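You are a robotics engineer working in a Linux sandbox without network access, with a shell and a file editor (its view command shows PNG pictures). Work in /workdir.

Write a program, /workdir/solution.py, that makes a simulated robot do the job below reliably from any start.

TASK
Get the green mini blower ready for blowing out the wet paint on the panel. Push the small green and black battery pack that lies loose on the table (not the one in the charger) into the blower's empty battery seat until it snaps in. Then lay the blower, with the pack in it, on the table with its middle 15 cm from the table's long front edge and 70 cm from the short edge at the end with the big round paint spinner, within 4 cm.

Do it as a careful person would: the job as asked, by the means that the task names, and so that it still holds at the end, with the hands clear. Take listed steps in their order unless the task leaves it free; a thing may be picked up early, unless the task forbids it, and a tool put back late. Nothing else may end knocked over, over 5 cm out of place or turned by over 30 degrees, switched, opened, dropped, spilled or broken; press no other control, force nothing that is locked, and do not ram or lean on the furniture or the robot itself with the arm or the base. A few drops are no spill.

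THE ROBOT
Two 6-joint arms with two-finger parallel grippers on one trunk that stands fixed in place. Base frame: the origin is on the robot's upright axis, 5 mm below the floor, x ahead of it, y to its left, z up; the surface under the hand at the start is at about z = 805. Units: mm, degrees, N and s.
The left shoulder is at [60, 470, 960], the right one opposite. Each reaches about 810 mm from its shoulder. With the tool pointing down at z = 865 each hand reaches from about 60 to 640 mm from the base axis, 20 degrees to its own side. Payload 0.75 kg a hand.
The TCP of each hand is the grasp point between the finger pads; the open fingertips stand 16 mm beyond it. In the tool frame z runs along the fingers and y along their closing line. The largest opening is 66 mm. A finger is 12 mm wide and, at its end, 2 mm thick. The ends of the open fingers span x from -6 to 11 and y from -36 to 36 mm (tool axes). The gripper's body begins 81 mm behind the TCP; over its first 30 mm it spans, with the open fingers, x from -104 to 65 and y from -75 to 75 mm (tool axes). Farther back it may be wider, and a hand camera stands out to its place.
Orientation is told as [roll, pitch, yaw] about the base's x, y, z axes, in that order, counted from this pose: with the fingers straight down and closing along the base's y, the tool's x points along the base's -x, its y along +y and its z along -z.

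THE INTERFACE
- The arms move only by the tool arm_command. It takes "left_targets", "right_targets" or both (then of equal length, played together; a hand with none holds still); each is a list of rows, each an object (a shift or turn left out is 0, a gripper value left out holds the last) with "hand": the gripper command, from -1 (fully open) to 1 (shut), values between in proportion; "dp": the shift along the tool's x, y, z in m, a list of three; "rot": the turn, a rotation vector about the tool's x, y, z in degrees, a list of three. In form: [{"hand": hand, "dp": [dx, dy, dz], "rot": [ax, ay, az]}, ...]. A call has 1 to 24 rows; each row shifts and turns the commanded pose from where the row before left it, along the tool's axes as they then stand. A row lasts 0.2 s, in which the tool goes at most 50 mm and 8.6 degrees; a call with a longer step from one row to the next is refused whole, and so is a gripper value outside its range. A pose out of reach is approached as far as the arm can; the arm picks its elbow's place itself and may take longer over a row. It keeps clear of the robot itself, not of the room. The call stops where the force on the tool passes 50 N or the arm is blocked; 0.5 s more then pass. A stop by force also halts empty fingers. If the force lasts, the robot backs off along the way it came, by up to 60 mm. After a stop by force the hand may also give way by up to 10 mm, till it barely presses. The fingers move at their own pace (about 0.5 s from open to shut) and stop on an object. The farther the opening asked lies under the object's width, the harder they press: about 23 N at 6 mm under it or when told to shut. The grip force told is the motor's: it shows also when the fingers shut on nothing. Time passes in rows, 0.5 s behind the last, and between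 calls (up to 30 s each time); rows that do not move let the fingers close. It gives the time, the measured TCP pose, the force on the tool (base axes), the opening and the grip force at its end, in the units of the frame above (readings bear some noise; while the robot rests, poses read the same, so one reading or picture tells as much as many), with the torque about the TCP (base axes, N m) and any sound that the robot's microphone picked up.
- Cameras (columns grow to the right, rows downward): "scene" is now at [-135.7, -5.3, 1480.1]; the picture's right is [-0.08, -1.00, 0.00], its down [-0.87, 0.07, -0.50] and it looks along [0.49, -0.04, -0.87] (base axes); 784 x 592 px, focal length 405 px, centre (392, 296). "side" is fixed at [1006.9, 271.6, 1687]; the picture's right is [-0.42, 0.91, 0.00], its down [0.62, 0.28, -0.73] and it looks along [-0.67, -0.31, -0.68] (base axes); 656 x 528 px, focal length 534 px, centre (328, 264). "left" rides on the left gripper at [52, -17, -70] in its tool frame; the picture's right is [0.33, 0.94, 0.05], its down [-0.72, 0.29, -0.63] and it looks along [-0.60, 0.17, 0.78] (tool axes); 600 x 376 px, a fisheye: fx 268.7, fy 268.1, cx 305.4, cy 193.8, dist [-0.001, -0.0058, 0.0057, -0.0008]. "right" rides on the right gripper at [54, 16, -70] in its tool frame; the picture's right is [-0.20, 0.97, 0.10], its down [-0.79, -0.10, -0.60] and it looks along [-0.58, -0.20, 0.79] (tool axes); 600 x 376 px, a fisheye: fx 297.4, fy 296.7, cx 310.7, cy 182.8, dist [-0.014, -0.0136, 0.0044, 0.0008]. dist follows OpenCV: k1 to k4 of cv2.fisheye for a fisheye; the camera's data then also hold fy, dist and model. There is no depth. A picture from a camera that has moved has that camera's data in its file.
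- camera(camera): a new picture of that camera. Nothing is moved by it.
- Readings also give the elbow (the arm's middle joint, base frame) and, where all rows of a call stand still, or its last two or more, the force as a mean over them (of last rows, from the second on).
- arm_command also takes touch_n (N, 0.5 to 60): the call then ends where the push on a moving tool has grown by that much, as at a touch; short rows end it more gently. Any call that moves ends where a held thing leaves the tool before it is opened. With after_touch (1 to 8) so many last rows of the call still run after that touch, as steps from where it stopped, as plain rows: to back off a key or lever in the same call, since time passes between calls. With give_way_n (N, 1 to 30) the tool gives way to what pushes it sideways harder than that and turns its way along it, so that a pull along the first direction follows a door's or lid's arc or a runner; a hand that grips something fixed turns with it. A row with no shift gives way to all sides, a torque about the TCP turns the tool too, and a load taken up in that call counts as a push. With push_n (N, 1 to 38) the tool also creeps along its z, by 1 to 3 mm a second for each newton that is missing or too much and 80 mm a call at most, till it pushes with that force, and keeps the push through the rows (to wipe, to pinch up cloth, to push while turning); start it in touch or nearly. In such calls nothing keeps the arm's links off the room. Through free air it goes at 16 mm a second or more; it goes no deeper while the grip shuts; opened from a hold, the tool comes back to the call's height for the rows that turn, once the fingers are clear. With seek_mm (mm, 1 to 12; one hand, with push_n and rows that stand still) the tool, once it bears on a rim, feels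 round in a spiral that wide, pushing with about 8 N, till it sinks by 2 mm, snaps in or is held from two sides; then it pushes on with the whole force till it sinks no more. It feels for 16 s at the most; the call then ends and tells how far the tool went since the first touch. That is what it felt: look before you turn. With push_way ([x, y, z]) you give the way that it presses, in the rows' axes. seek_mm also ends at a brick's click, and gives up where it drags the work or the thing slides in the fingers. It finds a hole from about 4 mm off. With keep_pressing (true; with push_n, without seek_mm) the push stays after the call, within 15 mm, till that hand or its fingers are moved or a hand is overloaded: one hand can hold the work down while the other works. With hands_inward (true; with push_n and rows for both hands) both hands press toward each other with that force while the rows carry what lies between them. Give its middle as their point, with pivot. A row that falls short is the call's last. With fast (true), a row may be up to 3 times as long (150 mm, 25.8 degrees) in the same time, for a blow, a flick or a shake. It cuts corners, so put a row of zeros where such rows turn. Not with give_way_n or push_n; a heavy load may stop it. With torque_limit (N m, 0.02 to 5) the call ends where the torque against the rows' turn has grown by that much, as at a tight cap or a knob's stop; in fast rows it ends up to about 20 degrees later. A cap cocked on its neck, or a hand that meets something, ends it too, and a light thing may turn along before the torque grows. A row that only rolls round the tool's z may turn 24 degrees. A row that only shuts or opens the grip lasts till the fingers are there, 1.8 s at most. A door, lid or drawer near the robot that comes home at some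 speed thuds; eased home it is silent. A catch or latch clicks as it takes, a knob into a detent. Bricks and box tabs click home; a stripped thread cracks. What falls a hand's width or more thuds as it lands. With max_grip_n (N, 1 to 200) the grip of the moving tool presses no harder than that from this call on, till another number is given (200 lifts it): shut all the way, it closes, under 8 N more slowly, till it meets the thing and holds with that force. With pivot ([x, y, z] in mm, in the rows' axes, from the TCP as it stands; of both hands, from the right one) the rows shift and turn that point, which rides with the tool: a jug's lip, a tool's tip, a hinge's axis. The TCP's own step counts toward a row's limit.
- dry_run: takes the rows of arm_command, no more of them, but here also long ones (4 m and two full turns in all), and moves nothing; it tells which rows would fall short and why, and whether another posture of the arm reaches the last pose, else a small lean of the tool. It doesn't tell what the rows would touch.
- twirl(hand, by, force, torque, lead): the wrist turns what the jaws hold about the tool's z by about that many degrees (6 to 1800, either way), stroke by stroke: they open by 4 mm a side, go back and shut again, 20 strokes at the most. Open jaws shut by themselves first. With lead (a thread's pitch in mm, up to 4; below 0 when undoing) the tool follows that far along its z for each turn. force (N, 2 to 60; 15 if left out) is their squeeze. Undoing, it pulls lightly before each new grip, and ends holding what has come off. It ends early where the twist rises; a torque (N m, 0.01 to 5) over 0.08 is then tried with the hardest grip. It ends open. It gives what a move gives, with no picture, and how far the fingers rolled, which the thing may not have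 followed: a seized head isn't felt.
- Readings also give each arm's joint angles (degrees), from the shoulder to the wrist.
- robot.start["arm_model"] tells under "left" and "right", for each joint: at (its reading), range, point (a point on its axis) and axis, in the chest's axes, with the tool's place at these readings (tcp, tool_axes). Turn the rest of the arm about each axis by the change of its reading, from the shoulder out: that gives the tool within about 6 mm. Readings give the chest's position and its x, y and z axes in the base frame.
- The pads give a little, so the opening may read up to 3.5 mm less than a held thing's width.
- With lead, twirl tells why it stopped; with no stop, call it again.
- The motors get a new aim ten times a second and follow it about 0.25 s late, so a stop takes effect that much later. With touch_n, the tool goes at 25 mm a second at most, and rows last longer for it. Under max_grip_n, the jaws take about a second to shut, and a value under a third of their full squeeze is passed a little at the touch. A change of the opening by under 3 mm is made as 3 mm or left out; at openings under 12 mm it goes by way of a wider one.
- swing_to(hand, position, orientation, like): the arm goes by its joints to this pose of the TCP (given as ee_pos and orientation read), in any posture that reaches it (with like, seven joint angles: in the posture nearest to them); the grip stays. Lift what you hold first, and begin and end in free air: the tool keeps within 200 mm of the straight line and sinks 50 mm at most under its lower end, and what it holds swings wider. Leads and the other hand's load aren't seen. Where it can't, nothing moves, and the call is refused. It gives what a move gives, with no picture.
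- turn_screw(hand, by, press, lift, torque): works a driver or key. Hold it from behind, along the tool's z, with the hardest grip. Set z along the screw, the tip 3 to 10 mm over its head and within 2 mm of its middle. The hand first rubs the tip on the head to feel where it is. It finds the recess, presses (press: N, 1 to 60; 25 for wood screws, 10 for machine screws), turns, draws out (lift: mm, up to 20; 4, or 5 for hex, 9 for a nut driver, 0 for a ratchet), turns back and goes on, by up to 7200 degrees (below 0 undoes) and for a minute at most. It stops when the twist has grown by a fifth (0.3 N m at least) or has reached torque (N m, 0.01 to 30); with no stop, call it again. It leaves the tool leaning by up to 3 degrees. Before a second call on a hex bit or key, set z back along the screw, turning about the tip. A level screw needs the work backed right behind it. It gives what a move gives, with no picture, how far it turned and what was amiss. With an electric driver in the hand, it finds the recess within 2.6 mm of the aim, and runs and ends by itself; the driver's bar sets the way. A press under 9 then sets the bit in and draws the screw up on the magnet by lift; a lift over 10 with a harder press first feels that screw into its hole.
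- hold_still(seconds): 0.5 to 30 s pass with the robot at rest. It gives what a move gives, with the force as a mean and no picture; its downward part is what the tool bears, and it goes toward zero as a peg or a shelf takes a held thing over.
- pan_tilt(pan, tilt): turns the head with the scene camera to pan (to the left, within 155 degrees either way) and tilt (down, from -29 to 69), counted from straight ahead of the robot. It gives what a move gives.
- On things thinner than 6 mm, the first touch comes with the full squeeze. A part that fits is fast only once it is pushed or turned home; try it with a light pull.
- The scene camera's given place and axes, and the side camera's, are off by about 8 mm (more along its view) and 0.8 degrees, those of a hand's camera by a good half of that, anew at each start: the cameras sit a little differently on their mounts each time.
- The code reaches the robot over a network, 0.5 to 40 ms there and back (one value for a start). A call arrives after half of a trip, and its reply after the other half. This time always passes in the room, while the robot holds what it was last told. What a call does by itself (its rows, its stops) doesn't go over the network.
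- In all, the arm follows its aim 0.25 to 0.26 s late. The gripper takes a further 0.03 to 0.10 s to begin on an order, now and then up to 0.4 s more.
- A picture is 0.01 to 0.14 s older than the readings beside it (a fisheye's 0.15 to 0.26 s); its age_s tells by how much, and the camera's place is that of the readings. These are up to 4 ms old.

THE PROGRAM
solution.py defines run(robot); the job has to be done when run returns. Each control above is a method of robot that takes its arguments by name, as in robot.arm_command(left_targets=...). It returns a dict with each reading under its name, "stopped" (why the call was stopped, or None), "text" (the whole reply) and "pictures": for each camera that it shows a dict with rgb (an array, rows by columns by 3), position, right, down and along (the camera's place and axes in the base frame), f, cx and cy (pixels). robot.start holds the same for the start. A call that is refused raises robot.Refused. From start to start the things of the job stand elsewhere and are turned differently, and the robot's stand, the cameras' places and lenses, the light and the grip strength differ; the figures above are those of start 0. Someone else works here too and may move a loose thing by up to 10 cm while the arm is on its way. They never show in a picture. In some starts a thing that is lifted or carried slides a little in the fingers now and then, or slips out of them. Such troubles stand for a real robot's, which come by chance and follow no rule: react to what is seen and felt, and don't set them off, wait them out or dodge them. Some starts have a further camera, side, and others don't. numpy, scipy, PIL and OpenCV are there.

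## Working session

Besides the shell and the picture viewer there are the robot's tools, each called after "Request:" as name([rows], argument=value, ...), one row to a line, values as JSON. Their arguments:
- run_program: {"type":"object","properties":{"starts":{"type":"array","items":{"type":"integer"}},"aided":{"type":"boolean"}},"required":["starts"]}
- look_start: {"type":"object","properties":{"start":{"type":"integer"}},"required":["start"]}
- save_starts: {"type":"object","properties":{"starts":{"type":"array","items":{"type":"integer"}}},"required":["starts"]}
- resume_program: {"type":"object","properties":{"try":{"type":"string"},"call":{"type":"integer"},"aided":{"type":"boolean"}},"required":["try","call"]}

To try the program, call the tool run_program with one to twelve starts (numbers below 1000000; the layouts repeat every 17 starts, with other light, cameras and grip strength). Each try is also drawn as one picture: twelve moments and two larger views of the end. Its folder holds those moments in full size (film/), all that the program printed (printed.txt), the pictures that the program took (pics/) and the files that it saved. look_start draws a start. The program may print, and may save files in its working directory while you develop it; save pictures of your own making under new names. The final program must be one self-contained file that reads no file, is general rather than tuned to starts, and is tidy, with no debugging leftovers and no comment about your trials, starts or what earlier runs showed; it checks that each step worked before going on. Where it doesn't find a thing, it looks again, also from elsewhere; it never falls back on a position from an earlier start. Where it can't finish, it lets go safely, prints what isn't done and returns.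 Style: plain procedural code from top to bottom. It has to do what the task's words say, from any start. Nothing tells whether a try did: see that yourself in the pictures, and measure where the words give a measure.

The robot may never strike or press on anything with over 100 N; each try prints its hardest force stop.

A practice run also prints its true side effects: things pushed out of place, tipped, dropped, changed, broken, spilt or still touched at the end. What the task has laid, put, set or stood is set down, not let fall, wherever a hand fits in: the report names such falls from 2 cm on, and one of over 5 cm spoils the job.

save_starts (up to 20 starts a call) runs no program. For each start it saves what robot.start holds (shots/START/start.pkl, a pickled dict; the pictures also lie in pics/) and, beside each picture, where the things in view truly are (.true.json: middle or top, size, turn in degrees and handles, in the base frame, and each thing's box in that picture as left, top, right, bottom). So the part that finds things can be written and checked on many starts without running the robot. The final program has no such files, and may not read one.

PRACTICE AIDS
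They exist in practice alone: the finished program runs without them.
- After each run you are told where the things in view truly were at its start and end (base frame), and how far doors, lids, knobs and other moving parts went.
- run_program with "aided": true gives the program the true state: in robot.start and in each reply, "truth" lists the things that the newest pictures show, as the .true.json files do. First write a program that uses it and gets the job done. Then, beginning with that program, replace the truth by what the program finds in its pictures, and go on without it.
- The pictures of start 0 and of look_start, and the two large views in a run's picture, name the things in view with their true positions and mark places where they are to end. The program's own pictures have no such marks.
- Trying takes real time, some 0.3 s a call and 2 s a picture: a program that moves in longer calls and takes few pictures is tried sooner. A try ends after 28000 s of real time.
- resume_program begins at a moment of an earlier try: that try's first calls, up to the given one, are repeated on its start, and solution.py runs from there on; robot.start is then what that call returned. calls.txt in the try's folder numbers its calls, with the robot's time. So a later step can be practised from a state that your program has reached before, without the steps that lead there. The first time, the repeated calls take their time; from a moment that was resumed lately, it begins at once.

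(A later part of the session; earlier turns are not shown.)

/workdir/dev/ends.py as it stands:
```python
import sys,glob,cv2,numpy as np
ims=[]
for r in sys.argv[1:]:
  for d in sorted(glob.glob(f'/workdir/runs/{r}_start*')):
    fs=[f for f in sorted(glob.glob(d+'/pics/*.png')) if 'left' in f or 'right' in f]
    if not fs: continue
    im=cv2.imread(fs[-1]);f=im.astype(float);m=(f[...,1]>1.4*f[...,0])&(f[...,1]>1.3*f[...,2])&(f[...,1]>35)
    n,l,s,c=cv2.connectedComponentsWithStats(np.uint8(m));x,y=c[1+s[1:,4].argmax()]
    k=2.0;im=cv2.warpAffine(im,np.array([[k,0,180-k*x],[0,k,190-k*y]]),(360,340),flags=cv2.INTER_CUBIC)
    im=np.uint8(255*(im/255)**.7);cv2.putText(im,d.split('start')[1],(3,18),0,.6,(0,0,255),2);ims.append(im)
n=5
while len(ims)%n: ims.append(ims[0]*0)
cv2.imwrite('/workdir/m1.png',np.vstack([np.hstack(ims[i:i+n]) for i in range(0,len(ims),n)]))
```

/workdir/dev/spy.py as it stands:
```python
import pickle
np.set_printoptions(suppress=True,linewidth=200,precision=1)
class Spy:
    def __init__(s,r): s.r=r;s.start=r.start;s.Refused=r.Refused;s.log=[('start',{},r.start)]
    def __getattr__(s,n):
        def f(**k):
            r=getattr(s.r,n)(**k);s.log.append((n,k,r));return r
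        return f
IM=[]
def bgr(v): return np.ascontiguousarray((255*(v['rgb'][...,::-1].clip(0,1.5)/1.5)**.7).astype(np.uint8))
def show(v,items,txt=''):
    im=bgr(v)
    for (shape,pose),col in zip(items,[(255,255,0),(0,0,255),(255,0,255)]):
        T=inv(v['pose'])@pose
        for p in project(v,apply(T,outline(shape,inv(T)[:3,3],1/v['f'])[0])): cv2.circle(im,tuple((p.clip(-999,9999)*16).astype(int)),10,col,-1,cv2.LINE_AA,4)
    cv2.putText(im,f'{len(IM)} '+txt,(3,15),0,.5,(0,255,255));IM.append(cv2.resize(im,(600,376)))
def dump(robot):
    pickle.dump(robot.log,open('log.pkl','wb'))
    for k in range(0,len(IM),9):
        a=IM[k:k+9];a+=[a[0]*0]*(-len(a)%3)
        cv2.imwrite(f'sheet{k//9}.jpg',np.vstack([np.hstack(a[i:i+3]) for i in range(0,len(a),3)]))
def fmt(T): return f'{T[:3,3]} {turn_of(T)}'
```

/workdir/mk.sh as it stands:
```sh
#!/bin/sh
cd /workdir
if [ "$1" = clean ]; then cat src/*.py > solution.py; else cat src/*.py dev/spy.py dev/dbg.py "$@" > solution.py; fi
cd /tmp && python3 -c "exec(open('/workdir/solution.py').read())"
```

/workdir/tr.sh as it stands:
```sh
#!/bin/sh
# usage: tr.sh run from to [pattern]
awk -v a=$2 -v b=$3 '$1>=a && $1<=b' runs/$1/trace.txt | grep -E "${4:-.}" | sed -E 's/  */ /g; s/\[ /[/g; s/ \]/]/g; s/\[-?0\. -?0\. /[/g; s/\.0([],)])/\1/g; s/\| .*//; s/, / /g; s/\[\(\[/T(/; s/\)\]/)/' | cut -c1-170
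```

```bash
cd /workdir && ./mk.sh clean && for s in 421 420 418; do echo == $s; grep -E -A1 "TAKE" runs/041_start$s/trace.txt | grep -v '^--' | sed -E 's/ \[.*//' | cut -c1-90; ./tr.sh 041_start$s 0 900 'LOWER|HEARD|SETB'; ./tr.sh 041_start$s 0 900 ' seat ' | tail -1; done
```

```text
== 421
27 TAKE blower right width 35 lean -0 roll 0 cost 1.7
29  track right blower 0.95
71 TAKE pack right width 41 lean 0 roll -0 cost 1.0
73  track right pack 1.00
142 TAKE blower right width 49 lean 40 roll -0 cost 7.5
145  track right blower 0.98
105 LOWER 4.5 False
126 LOWER -1.2 True
128 HEARD snap
185 seat votes 677/763 [0.] [0.] TRUE mid [-0.] tilt 1
== 420
29 TAKE blower right width 49 lean -10 roll 0 cost 4.9
32  track right blower 0.90
77 TAKE pack right width 41 lean -0 roll 0 cost 1.3
79  track right pack 0.95
131 TAKE pack right width 41 lean -0 roll -0 cost 0.1
133  track right pack 1.00
210 TAKE blower left width 18 lean -0 roll 20 cost 7.8
215  track left blower 0.92
97 !! SETBACK put_pack_in the pack has slid too far down to be pushed in
169 LOWER 4.5 False
188 LOWER -1.2 True
195 HEARD snap
256 seat votes 382/534 [0.] [0.] TRUE mid [0.] tilt 0
== 418
27 TAKE pack right width 40 lean -22 roll -0 cost 2.8
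29  track right pack 1.00
70 TAKE blower right width 35 lean -40 roll 0 cost 14.8
72  track right blower 0.94
115 TAKE pack right width 40 lean 0 roll 0 cost 1.0
117  track right pack 0.97
160 TAKE pack right width 41 lean -0 roll -0 cost 9.2
162  track right pack 0.90
198 TAKE pack right width 41 lean 0 roll -0 cost 8.5
200  track right pack 1.00
275 TAKE blower right width 49 lean -20 roll 0 cost 12.8
277  track right blower 0.91
311 TAKE blower left width 35 lean 30 roll 0 cost 3.8
316  track left blower 0.91
343 TAKE blower left width 35 lean 30 roll -0 cost 2.7
346  track left blower 0.89
177 !! SETBACK put_pack_in stopped in row 8 (right hand): the held thing left the tool; the commanded pose is now the measured one
237 LOWER 4.5 False
255 LOWER -1.2 True
261 HEARD snap
331 !! SETBACK next_step stopped in row 14 (left hand): the held thing left the tool; the commanded pose is now the measured one
382 seat votes 555/857 [2. 0. 0.] [0.] TRUE mid [0.] tilt 1
```

Request:
run_program(starts=[5100,5101,5102,5103,5104,5105,5106,5107,5108])

```text
start 5100: the program ran to its end; ended at 264 s after 188 calls; force stops 0; side effects: none; picture: runs/042_start5100/film.png
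truly, at the start (base frame, mm): mini blower middle [357.0, -77.0, 835.0], turned 133.0 degrees; pouring table front top [369.0, -52.0, 805.0], turned -86.0 degrees; blower impeller middle [375.0, -102.0, 860.0], turned to -0.0 degrees (shut 0.0, open 360.0); battery pack middle [403.0, -230.0, 826.0], turned -60.0 degrees; blower switch middle [344.0, -126.0, 859.0], turned to 8.0 degrees (shut 8.0, open -8.0); crimson paint pot middle [627.0, -363.0, 829.0], turned -26.0 degrees; crimson paint lid middle [627.0, -363.0, 810.0], turned -26.0 degrees; bottle cap middle [569.0, 365.0, 982.0], turned -114.0 degrees; pouring medium bottle middle [569.0, 365.0, 896.0], turned -114.0 degrees; white paint cup middle [621.0, -519.0, 855.0], turned -86.0 degrees; thin white paint pot middle [724.0, -354.0, 830.0], turned 44.0 degrees; thin white paint lid middle [724.0, -354.0, 810.0], turned 44.0 degrees; wet painted panel middle [740.0, 25.0, 822.0], turned -103.0 degrees; mixing cup middle [744.0, -452.0, 847.0], turned -103.0 degrees
truly, at the end (base frame, mm): mini blower middle [374.0, 176.0, 835.0], turned -4.0 degrees; pouring table front top [369.0, -52.0, 805.0], turned -86.0 degrees; blower switch middle [351.0, 222.0, 859.0], turned to 8.0 degrees (shut 8.0, open -8.0); bottle cap middle [569.0, 365.0, 982.0], turned -114.0 degrees; blower impeller middle [344.0, 183.0, 860.0], turned to -0.0 degrees (shut 0.0, open 360.0)
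truly, parts that move: blower impeller turns from 0 (shut) to 360 (open) degrees: -0 at the start, -0 to -0 on the way, -0 at the end; blower switch turns from 8 (shut) to -8 (open) degrees: 8 at the start, 8 to 8 on the way, 8 at the end
The pack is snapped in and the blower lies on its place.

start 5101: the program ran to its end; ended at 318 s after 218 calls; force stops 0; side effects: none; picture: runs/042_start5101/film.png
truly, at the start (base frame, mm): mini blower middle [534.0, 27.0, 837.0], turned -43.0 degrees; pouring table front top [497.0, -52.0, 806.0], turned -95.0 degrees; blower impeller middle [514.0, 51.0, 862.0], turned to -0.0 degrees (shut 0.0, open 360.0); battery pack middle [506.0, -223.0, 827.0], turned -82.0 degrees; blower switch middle [544.0, 77.0, 861.0], turned to 8.0 degrees (shut 8.0, open -8.0); bottle cap middle [633.0, 294.0, 989.0], turned 59.0 degrees; washing-up liquid bottle middle [633.0, 294.0, 900.0], turned 59.0 degrees
truly, at the end (base frame, mm): mini blower middle [539.0, 167.0, 837.0], turned -32.0 degrees; pouring table front top [497.0, -52.0, 806.0], turned -95.0 degrees
truly, parts that move: blower impeller turns from 0 (shut) to 360 (open) degrees: -0 at the start, -0 to -0 on the way, -0 at the end; blower switch turns from 8 (shut) to -8 (open) degrees: 8 at the start, 8 to 8 on the way, 8 at the end; spinner speed dial turns from 0 (shut) to 180 (open) degrees: 0 at the start, 0 to 0 on the way, 0 at the end
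The pack is snapped in and the blower lies on its place.

start 5102: the program ran to its end; ended at 331 s after 213 calls; force stops 0; side effects: none; picture: runs/042_start5102/film.png
truly, at the start (base frame, mm): mini blower middle [282.0, 44.0, 837.0], turned -134.0 degrees; pouring table front top [325.0, -62.0, 807.0], turned -89.0 degrees; blower impeller middle [306.0, 63.0, 862.0], turned to 0.0 degrees (shut 0.0, open 360.0); battery pack middle [338.0, -256.0, 828.0], turned -107.0 degrees; blower switch middle [332.0, 32.0, 861.0], turned to 8.0 degrees (shut 8.0, open -8.0); bottle cap middle [687.0, 270.0, 989.0], turned -89.0 degrees; crimson paint pot middle [563.0, -389.0, 831.0], turned -29.0 degrees; crimson paint lid middle [563.0, -389.0, 812.0], turned -29.0 degrees; washing-up liquid bottle middle [687.0, 270.0, 901.0], turned -89.0 degrees
truly, at the end (base frame, mm): mini blower middle [345.0, 162.0, 837.0], turned -1.0 degrees; pouring table front top [325.0, -62.0, 807.0], turned -89.0 degrees; blower switch middle [319.0, 205.0, 861.0], turned to 8.0 degrees (shut 8.0, open -8.0); blower impeller middle [314.0, 166.0, 862.0], turned to -0.0 degrees (shut 0.0, open 360.0)
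truly, parts that move: blower impeller turns from 0 (shut) to 360 (open) degrees: 0 at the start, 0 to 0 on the way, -0 at the end; blower switch turns from 8 (shut) to -8 (open) degrees: 8 at the start, 8 to 8 on the way, 8 at the end
Setback: the blower is no longer where it was
The pack is snapped in and the blower lies on its place.

start 5103: the program ran to its end; ended at 286 s after 190 calls; force stops 0; side effects: none; picture: runs/042_start5103/film.png
truly, at the start (base frame, mm): mini blower middle [396.0, 56.0, 822.0], turned -172.0 degrees; pouring table front top [425.0, 7.0, 792.0], turned -84.0 degrees; blower switch middle [429.0, 17.0, 846.0], turned to 8.0 degrees (shut 8.0, open -8.0); blower impeller middle [427.0, 56.0, 847.0], turned to -0.0 degrees (shut 0.0, open 360.0); battery pack middle [466.0, -174.0, 813.0], turned -68.0 degrees; bottle cap middle [572.0, 448.0, 969.0], turned -105.0 degrees; pouring medium bottle middle [572.0, 448.0, 883.0], turned -105.0 degrees
truly, at the end (base frame, mm): mini blower middle [426.0, 222.0, 822.0], turned 66.0 degrees; pouring table front top [425.0, 7.0, 792.0], turned -84.0 degrees; bottle cap middle [572.0, 448.0, 969.0], turned -105.0 degrees
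truly, parts that move: blower switch turns from 8 (shut) to -8 (open) degrees: 8 at the start, 8 to 8 on the way, 8 at the end; blower impeller turns from 0 (shut) to 360 (open) degrees: -0 at the start, -0 to -0 on the way, 0 at the end
The pack is snapped in and the blower lies on its place.

start 5104: the program ran to its end; ended at 306 s after 200 calls; force stops 0; side effects: none; picture: runs/042_start5104/film.png
truly, at the start (base frame, mm): mini blower middle [347.0, -42.0, 837.0], turned 99.0 degrees; pouring table front top [346.0, -101.0, 807.0], turned -90.0 degrees; blower impeller middle [348.0, -72.0, 862.0], turned to -0.0 degrees (shut 0.0, open 360.0); blower switch middle [308.0, -74.0, 861.0], turned to 8.0 degrees (shut 8.0, open -8.0); battery pack middle [364.0, -295.0, 828.0], turned -128.0 degrees; crimson paint pot middle [577.0, -433.0, 831.0], turned -30.0 degrees; wet painted panel middle [676.0, -45.0, 824.0], turned -116.0 degrees; crimson paint lid middle [577.0, -433.0, 812.0], turned -30.0 degrees
truly, at the end (base frame, mm): mini blower middle [379.0, 119.0, 837.0], turned 47.0 degrees; pouring table front top [346.0, -101.0, 807.0], turned -90.0 degrees
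truly, parts that move: blower impeller turns from 0 (shut) to 360 (open) degrees: -0 at the start, -0 to -0 on the way, 0 at the end; blower switch turns from 8 (shut) to -8 (open) degrees: 8 at the start, 8 to 8 on the way, 8 at the end
Setback: the blower is no longer where it was
The pack is snapped in and the blower lies on its place.

start 5105: the program ran to its end; ended at 332 s after 222 calls; force stops 0; side effects: none; picture: runs/042_start5105/film.png
truly, at the start (base frame, mm): mini blower middle [357.0, -25.0, 834.0], turned -134.0 degrees; pouring table front top [360.0, -6.0, 803.0], turned -86.0 degrees; blower switch middle [406.0, -36.0, 858.0], turned to 8.0 degrees (shut 8.0, open -8.0); blower impeller middle [381.0, -6.0, 859.0], turned to -0.0 degrees (shut 0.0, open 360.0); battery pack middle [400.0, -180.0, 824.0], turned -58.0 degrees; bottle cap middle [530.0, 416.0, 986.0], turned 140.0 degrees; crimson paint pot middle [615.0, -319.0, 827.0], turned -26.0 degrees; crimson paint lid middle [615.0, -319.0, 809.0], turned -26.0 degrees; washing-up liquid bottle middle [530.0, 416.0, 897.0], turned 140.0 degrees
truly, at the end (base frame, mm): mini blower middle [371.0, 215.0, 834.0], turned 63.0 degrees; pouring table front top [360.0, -6.0, 803.0], turned -86.0 degrees; bottle cap middle [530.0, 416.0, 986.0], turned 140.0 degrees; blower switch middle [321.0, 211.0, 858.0], turned to 8.0 degrees (shut 8.0, open -8.0); blower impeller middle [354.0, 190.0, 859.0], turned to -0.0 degrees (shut 0.0, open 360.0)
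truly, parts that move: blower switch turns from 8 (shut) to -8 (open) degrees: 8 at the start, 8 to 8 on the way, 8 at the end; blower impeller turns from 0 (shut) to 360 (open) degrees: -0 at the start, -0 to -0 on the way, -0 at the end
Setback: the blower is no longer where it was
The pack is snapped in and the blower lies on its place.

start 5106: the program ran to its end; ended at 323 s after 217 calls; force stops 0; side effects: none; picture: runs/042_start5106/film.png
truly, at the start (base frame, mm): mini blower middle [401.0, -40.0, 831.0], turned 132.0 degrees; pouring table front top [378.0, -80.0, 800.0], turned -86.0 degrees; blower switch middle [386.0, -89.0, 855.0], turned to 8.0 degrees (shut 8.0, open -8.0); battery pack middle [419.0, -263.0, 821.0], turned -64.0 degrees; bottle cap middle [616.0, 265.0, 978.0], turned 92.0 degrees; pouring medium bottle middle [616.0, 265.0, 892.0], turned 92.0 degrees
truly, at the end (base frame, mm): mini blower middle [392.0, 143.0, 831.0], turned 43.0 degrees; pouring table front top [378.0, -80.0, 800.0], turned -86.0 degrees
truly, parts that move: blower switch turns from 8 (shut) to -8 (open) degrees: 8 at the start, 8 to 8 on the way, 8 at the end; blower impeller turns from 0 (shut) to 360 (open) degrees: -0 at the start, -0 to -0 on the way, -0 at the end; spinner speed dial turns from 0 (shut) to 180 (open) degrees: 0 at the start, 0 to 0 on the way, 0 at the end
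Setback: stopped in row 12 (right hand): the held thing left the tool; the commanded pose is now the measured one
The pack is snapped in and the blower lies on its place.

start 5107: the program ran to its end; ended at 270 s after 187 calls; force stops 0; side effects: none; picture: runs/042_start5107/film.png
truly, at the start (base frame, mm): mini blower middle [382.0, -12.0, 836.0], turned 83.0 degrees; pouring table front top [378.0, -91.0, 806.0], turned -93.0 degrees; blower switch middle [335.0, -33.0, 860.0], turned to 8.0 degrees (shut 8.0, open -8.0); blower impeller middle [374.0, -42.0, 861.0], turned to -0.0 degrees (shut 0.0, open 360.0); battery pack middle [391.0, -282.0, 827.0], turned -140.0 degrees; bottle cap middle [630.0, 234.0, 988.0], turned -1.0 degrees; washing-up liquid bottle middle [630.0, 234.0, 900.0], turned -1.0 degrees
truly, at the end (base frame, mm): mini blower middle [418.0, 130.0, 836.0], turned 48.0 degrees; pouring table front top [378.0, -91.0, 806.0], turned -93.0 degrees
truly, parts that move: blower switch turns from 8 (shut) to -8 (open) degrees: 8 at the start, 8 to 8 on the way, 8 at the end; blower impeller turns from 0 (shut) to 360 (open) degrees: -0 at the start, -0 to -0 on the way, 0 at the end
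The pack is snapped in and the blower lies on its place.

start 5108: the program ran to its end; ended at 394 s after 253 calls; force stops 0; side effects: none; picture: runs/042_start5108/film.png
truly, at the start (base frame, mm): mini blower middle [438.0, 31.0, 825.0], turned 22.0 degrees; pouring table front top [372.0, -68.0, 794.0], turned -92.0 degrees; blower switch middle [397.0, 62.0, 848.0], turned to 8.0 degrees (shut 8.0, open -8.0); blower impeller middle [408.0, 24.0, 849.0], turned to -0.0 degrees (shut 0.0, open 360.0); battery pack middle [369.0, -253.0, 815.0], turned -99.0 degrees; crimson paint pot middle [593.0, -407.0, 818.0], turned -32.0 degrees; crimson paint lid middle [593.0, -407.0, 799.0], turned -32.0 degrees
truly, at the end (base frame, mm): mini blower middle [408.0, 145.0, 825.0], turned 36.0 degrees; pouring table front top [372.0, -68.0, 794.0], turned -92.0 degrees
truly, parts that move: blower switch turns from 8 (shut) to -8 (open) degrees: 8 at the start, 8 to 8 on the way, 8 at the end; blower impeller turns from 0 (shut) to 360 (open) degrees: -0 at the start, -0 to -0 on the way, -0 at the end
Setback: the blower has been moved
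Setback: stopped in row 6 (right hand): the held thing left the tool; the commanded pose is now the measured one
The pack is snapped in and the blower lies on its place.
```

Request:
run_program(starts=[5109,5110,5111,5112,5113,5114,5115,5116])

```text
start 5109: the program ran to its end; ended at 386 s after 258 calls; force stops 0; side effects: none; picture: runs/043_start5109/film.png
truly, at the start (base frame, mm): mini blower middle [418.0, -25.0, 835.0], turned 96.0 degrees; pouring table front top [383.0, -53.0, 804.0], turned -89.0 degrees; blower switch middle [377.0, -55.0, 858.0], turned to 8.0 degrees (shut 8.0, open -8.0); blower impeller middle [416.0, -56.0, 860.0], turned to -0.0 degrees (shut 0.0, open 360.0); battery pack middle [411.0, -224.0, 825.0], turned -113.0 degrees; bottle cap middle [594.0, 303.0, 987.0], turned -50.0 degrees; washing-up liquid bottle middle [594.0, 303.0, 898.0], turned -50.0 degrees
truly, at the end (base frame, mm): mini blower middle [405.0, 178.0, 835.0], turned 63.0 degrees; pouring table front top [383.0, -53.0, 804.0], turned -89.0 degrees
truly, parts that move: blower switch turns from 8 (shut) to -8 (open) degrees: 8 at the start, 8 to 8 on the way, 8 at the end; blower impeller turns from 0 (shut) to 360 (open) degrees: -0 at the start, -0 to -0 on the way, -0 at the end; spinner speed dial turns from 0 (shut) to 180 (open) degrees: 0 at the start, 0 to 0 on the way, 0 at the end
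Setback: the blower is no longer where it was
Setback: the pack has slid too far down to be pushed in
The pack is snapped in and the blower lies on its place.

start 5110: the program ran to its end; ended at 507 s after 346 calls; force stops 0; side effects: none; picture: runs/043_start5110/film.png
truly, at the start (base frame, mm): mini blower middle [583.0, -15.0, 830.0], turned 27.0 degrees; pouring table front top [535.0, -12.0, 799.0], turned -97.0 degrees; blower switch middle [540.0, 12.0, 854.0], turned to 8.0 degrees (shut 8.0, open -8.0); battery pack middle [533.0, -180.0, 820.0], turned -40.0 degrees; blower impeller middle [554.0, -25.0, 855.0], turned to -0.0 degrees (shut 0.0, open 360.0)
truly, at the end (base frame, mm): mini blower middle [588.0, 199.0, 830.0], turned -36.0 degrees; pouring table front top [535.0, -12.0, 799.0], turned -97.0 degrees
truly, parts that move: blower switch turns from 8 (shut) to -8 (open) degrees: 8 at the start, 8 to 8 on the way, 8 at the end; blower impeller turns from 0 (shut) to 360 (open) degrees: -0 at the start, -0 to -0 on the way, -0 at the end; spinner speed dial turns from 0 (shut) to 180 (open) degrees: 0 at the start, 0 to 0 on the way, 0 at the end
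Setback: stopped in row 9 (right hand): the held thing left the tool; the commanded pose is now the measured one
The pack is snapped in and the blower lies on its place.

start 5111: the program ran to its end; ended at 343 s after 229 calls; force stops 0; side effects: none; picture: runs/043_start5111/film.png
truly, at the start (base frame, mm): mini blower middle [447.0, 43.0, 834.0], turned 96.0 degrees; pouring table front top [400.0, 44.0, 804.0], turned -96.0 degrees; battery pack middle [397.0, -125.0, 825.0], turned -84.0 degrees; blower switch middle [406.0, 13.0, 858.0], turned to 8.0 degrees (shut 8.0, open -8.0); blower impeller middle [446.0, 12.0, 859.0], turned to -0.0 degrees (shut 0.0, open 360.0); bottle cap middle [497.0, 477.0, 986.0], turned -44.0 degrees; washing-up liquid bottle middle [497.0, 477.0, 898.0], turned -44.0 degrees
truly, at the end (base frame, mm): mini blower middle [448.0, 246.0, 834.0], turned 27.0 degrees; pouring table front top [400.0, 44.0, 804.0], turned -96.0 degrees; bottle cap middle [497.0, 477.0, 986.0], turned -44.0 degrees; blower switch middle [405.0, 273.0, 858.0], turned to 8.0 degrees (shut 8.0, open -8.0); washing-up liquid bottle middle [497.0, 477.0, 898.0], turned -44.0 degrees
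truly, parts that move: blower switch turns from 8 (shut) to -8 (open) degrees: 8 at the start, 8 to 8 on the way, 8 at the end; blower impeller turns from 0 (shut) to 360 (open) degrees: -0 at the start, -0 to -0 on the way, -0 at the end
Setback: stopped in row 9 (left hand): the held thing left the tool; the commanded pose is now the measured one
The pack is snapped in and the blower lies on its place.

start 5112: the program ran to its end; ended at 430 s after 288 calls; force stops 0; side effects: none; picture: runs/043_start5112/film.png
truly, at the start (base frame, mm): mini blower middle [384.0, -75.0, 840.0], turned -80.0 degrees; pouring table front top [383.0, -24.0, 810.0], turned -87.0 degrees; blower impeller middle [383.0, -44.0, 865.0], turned to -0.0 degrees (shut 0.0, open 360.0); battery pack middle [400.0, -211.0, 831.0], turned -74.0 degrees; blower switch middle [423.0, -42.0, 864.0], turned to 8.0 degrees (shut 8.0, open -8.0); crimson paint pot middle [633.0, -342.0, 834.0], turned -27.0 degrees; bottle cap middle [599.0, 384.0, 987.0], turned -33.0 degrees
truly, at the end (base frame, mm): mini blower middle [398.0, 189.0, 840.0], turned 89.0 degrees; pouring table front top [383.0, -24.0, 810.0], turned -87.0 degrees
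truly, parts that move: blower impeller turns from 0 (shut) to 360 (open) degrees: -0 at the start, -0 to -0 on the way, 0 at the end; blower switch turns from 8 (shut) to -8 (open) degrees: 8 at the start, 8 to 8 on the way, 8 at the end; spinner speed dial turns from 0 (shut) to 180 (open) degrees: 0 at the start, 0 to 0 on the way, 0 at the end
Setback: stopped in row 7 (right hand): the held thing left the tool; the commanded pose is now the measured one
Setback: the pack has slid too far down to be pushed in
The pack is snapped in and the blower lies on its place.

start 5113: the program ran to its end; ended at 269 s after 193 calls; force stops 0; side effects: none; picture: runs/043_start5113/film.png
truly, at the start (base frame, mm): mini blower middle [371.0, -60.0, 840.0], turned 108.0 degrees; pouring table front top [362.0, -37.0, 809.0], turned -91.0 degrees; blower impeller middle [377.0, -90.0, 865.0], turned to -0.0 degrees (shut 0.0, open 360.0); blower switch middle [338.0, -98.0, 863.0], turned to 8.0 degrees (shut 8.0, open -8.0); battery pack middle [370.0, -213.0, 830.0], turned -42.0 degrees; wet painted panel middle [713.0, 18.0, 826.0], turned -62.0 degrees
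truly, at the end (base frame, mm): mini blower middle [392.0, 185.0, 840.0], turned -1.0 degrees; pouring table front top [362.0, -37.0, 809.0], turned -91.0 degrees; bottle cap middle [406.0, 553.0, 987.0], turned 60.0 degrees; pouring medium bottle middle [406.0, 553.0, 901.0], turned 60.0 degrees; blower switch middle [367.0, 229.0, 863.0], turned to 8.0 degrees (shut 8.0, open -8.0); blower impeller middle [362.0, 190.0, 865.0], turned to -0.0 degrees (shut 0.0, open 360.0)
truly, parts that move: blower impeller turns from 0 (shut) to 360 (open) degrees: -0 at the start, -0 to -0 on the way, -0 at the end; blower switch turns from 8 (shut) to -8 (open) degrees: 8 at the start, 8 to 8 on the way, 8 at the end
The pack is snapped in and the blower lies on its place.

start 5114: the program ran to its end; ended at 335 s after 226 calls; force stops 0; side effects: none; picture: runs/043_start5114/film.png
truly, at the start (base frame, mm): mini blower middle [438.0, 14.0, 822.0], turned -70.0 degrees; pouring table front top [391.0, -92.0, 791.0], turned -86.0 degrees; blower impeller middle [432.0, 44.0, 846.0], turned to -0.0 degrees (shut 0.0, open 360.0); battery pack middle [426.0, -283.0, 812.0], turned -57.0 degrees; blower switch middle [470.0, 54.0, 845.0], turned to 8.0 degrees (shut 8.0, open -8.0); bottle cap middle [640.0, -210.0, 976.0], turned 162.0 degrees; washing-up liquid bottle middle [640.0, -210.0, 888.0], turned 162.0 degrees
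truly, at the end (base frame, mm): mini blower middle [401.0, 125.0, 822.0], turned -10.0 degrees; pouring table front top [391.0, -92.0, 791.0], turned -86.0 degrees
truly, parts that move: blower impeller turns from 0 (shut) to 360 (open) degrees: -0 at the start, -0 to -0 on the way, -0 at the end; blower switch turns from 8 (shut) to -8 (open) degrees: 8 at the start, 8 to 8 on the way, 8 at the end
Setback: stopped in row 8 (right hand): the held thing left the tool; the commanded pose is now the measured one
The pack is snapped in and the blower lies on its place.

start 5115: the program ran to its end; ended at 344 s after 231 calls; force stops 0; side effects: none; picture: runs/043_start5115/film.png
truly, at the start (base frame, mm): mini blower middle [433.0, -1.0, 834.0], turned 85.0 degrees; pouring table front top [385.0, -69.0, 804.0], turned -86.0 degrees; blower switch middle [388.0, -24.0, 858.0], turned to 8.0 degrees (shut 8.0, open -8.0); battery pack middle [427.0, -247.0, 825.0], turned -49.0 degrees; bottle cap middle [593.0, 319.0, 986.0], turned -159.0 degrees; washing-up liquid bottle middle [593.0, 319.0, 898.0], turned -159.0 degrees
truly, at the end (base frame, mm): mini blower middle [397.0, 144.0, 834.0], turned 42.0 degrees; pouring table front top [385.0, -69.0, 804.0], turned -86.0 degrees
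truly, parts that move: blower switch turns from 8 (shut) to -8 (open) degrees: 8 at the start, 8 to 8 on the way, 8 at the end; blower impeller turns from 0 (shut) to 360 (open) degrees: -0 at the start, -0 to -0 on the way, 0 at the end
Setback: the pack has slid too far down to be pushed in
The pack is snapped in and the blower lies on its place.

start 5116: the program ran to its end; ended at 638 s after 396 calls; force stops 0; side effects: none; picture: runs/043_start5116/film.png
truly, at the start (base frame, mm): mini blower middle [410.0, 83.0, 832.0], turned -103.0 degrees; pouring table front top [386.0, 42.0, 802.0], turned -87.0 degrees; battery pack middle [415.0, -141.0, 823.0], turned -108.0 degrees; blower impeller middle [420.0, 112.0, 857.0], turned to -0.0 degrees (shut 0.0, open 360.0); blower switch middle [458.0, 99.0, 856.0], turned to 8.0 degrees (shut 8.0, open -8.0); bottle cap middle [441.0, 525.0, 984.0], turned -2.0 degrees; crimson paint pot middle [635.0, -277.0, 826.0], turned -27.0 degrees; crimson paint lid middle [635.0, -277.0, 807.0], turned -27.0 degrees; washing-up liquid bottle middle [441.0, 525.0, 896.0], turned -2.0 degrees
truly, at the end (base frame, mm): mini blower middle [400.0, 264.0, 832.0], turned 25.0 degrees; pouring table front top [386.0, 42.0, 802.0], turned -87.0 degrees; bottle cap middle [441.0, 525.0, 984.0], turned -2.0 degrees; blower switch middle [358.0, 292.0, 856.0], turned to 8.0 degrees (shut 8.0, open -8.0); washing-up liquid bottle middle [441.0, 525.0, 896.0], turned -2.0 degrees; blower impeller middle [371.0, 255.0, 857.0], turned to -0.0 degrees (shut 0.0, open 360.0)
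truly, parts that move: blower impeller turns from 0 (shut) to 360 (open) degrees: -0 at the start, -0 to -0 on the way, -0 at the end; blower switch turns from 8 (shut) to -8 (open) degrees: 8 at the start, 8 to 8 on the way, 8 at the end
Setback: the pack has slid too far down to be pushed in
Setback: stopped in row 7 (left hand): the held thing left the tool; the commanded pose is now the measured one
Setback: stopped in row 9 (left hand): the held thing left the tool; the commanded pose is now the measured one
Setback: stopped in row 7 (left hand): the held thing left the tool; the commanded pose is now the measured one
Setback: stopped in row 7 (left hand): the held thing left the tool; the commanded pose is now the measured one
Setback: stopped in row 8 (left hand): the held thing left the tool; the commanded pose is now the measured one
The pack is snapped in and the blower lies on its place.
```

```bash
cd /workdir && cp solution.py final_B_17of17.py && cmp solution.py runs/043_start5116/solution.py && echo same; python3 - <<'E'
import numpy as np
G=[(378,170),(541,166),(346,159),(426,229),(370,120),(369,216),(387,142),(414,128),(404,152),(404,168),(586,204),(447,261),(396,198),(390,183),(400,130),(394,153),(399,264)]
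E=[(374,176),(539,167),(345,162),(426,222),(379,119),(371,215),(392,143),(418,130),(408,145),(405,178),(588,199),(448,246),(398,189),(392,185),(401,125),(397,144),(400,264)]
print(np.linalg.norm(np.subtract(G,E),axis=1).round(1))
E
for p in "left the tool" "slid too far" "no longer|been moved"; do echo "$p: $(cat runs/04[23]*/printed.txt | grep -cE "$p") times in $(grep -lE "$p" runs/04[23]*/printed.txt | wc -l) tries"; done
ls runs/043_start5116/pics | grep png | sed 's/.png//; s/_left/L/; s/_right/R/; s/_scene/S/' | tail -66 | tr '\n' ' '; python3 dev/ends.py 042 043; python3 -c "
import cv2;cv2.imwrite('m1.png',cv2.resize(cv2.imread('m1.png'),None,fx=.7,fy=.7,interpolation=cv2.INTER_AREA))"
```

```text
same
[ 7.2  2.2  3.2  7.   9.1  2.2  5.1  4.5  8.1 10.   5.4 15.   9.2  2.8
  5.1  9.5  1. ]
left the tool: 11 times in 7 tries
slid too far: 4 times in 4 tries
no longer|been moved: 5 times in 5 tries
155R 157R 178S 180R 185S 188R 190R 193R 195R 197R 199R 203R 205R 207R 210R 212R 214R 216R 218R 250S 252R 257L 259L 262L 264L 267L 278S 280R 285L 288L 291L 293L 296L 307S 310R 315L 318L 321L 323L 326L 336S 339R 343L 345L 349L 351L 354L 363S 366R 370L 372L 375L 378L 381L 390S 393R 397L 399L 402L 404L 407L 410L 412L 429S 431L 436S 
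```

View /workdir/m1.png

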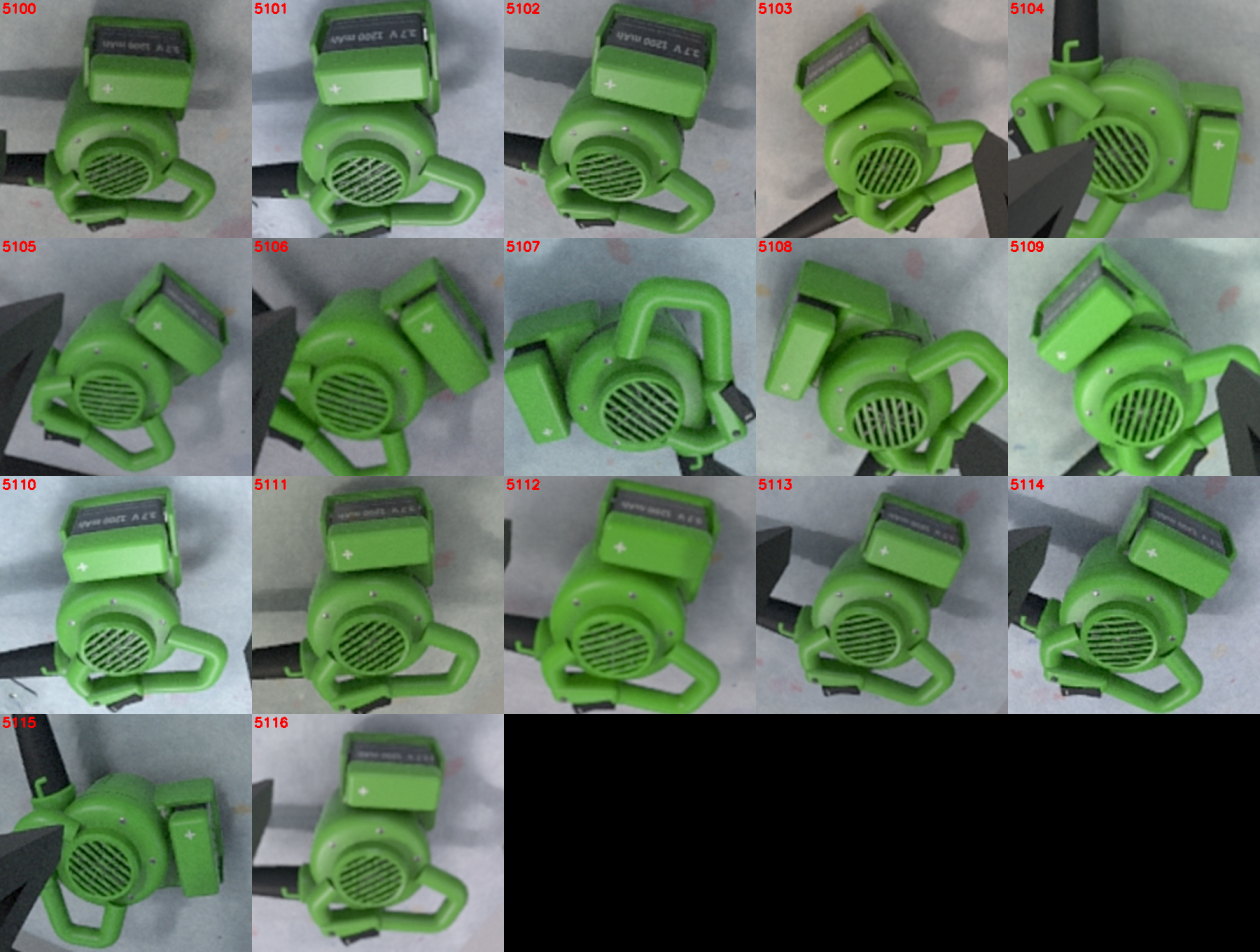

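```bash
cd /workdir && python3 - <<'E'
import cv2,numpy as np
ims=[]
for n in (264,267,296,326,354,381,407,412):
    im=cv2.imread(f'runs/043_start5116/pics/{n}_left.png')[10:250,160:440];im=np.uint8(255*(cv2.resize(im,None,fx=1.35,fy=1.35,interpolation=cv2.INTER_CUBIC)/255)**.7);cv2.putText(im,str(n),(3,18),0,.6,(0,0,255),2);ims.append(im)
cv2.imwrite('m1.png',np.vstack([np.hstack(ims[:4]),np.hstack(ims[4:])]))
import glob,re,collections
C=collections.defaultdict(lambda:[0,0])
for f in sorted(glob.glob('/workdir/runs/0[234]*/trace.txt')):
    for l in open(f):
        if 'TAKE' in l: w=l.split();k=(w[2],w[5]);C[k][0]+=1
        elif 'left the tool' in l: C[k][1]+=1
print(dict(C))
E
```

```text
{('blower', '35'): [114, 15], ('pack', '41'): [117, 24], ('blower', '18'): [17, 1], ('pack', '40'): [40, 1], ('blower', '49'): [35, 0], ('blower', '41'): [27, 0], ('pack', '16'): [3, 0]}
```

View /workdir/m1.png

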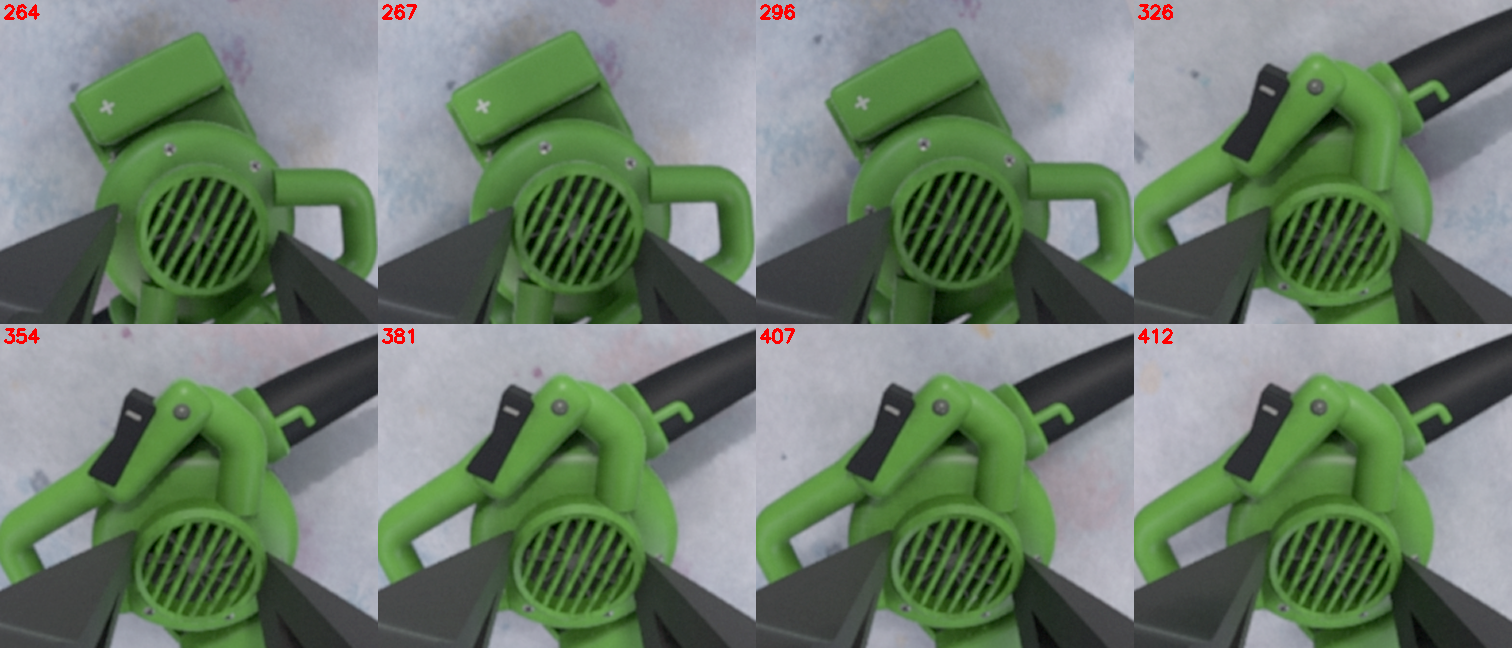

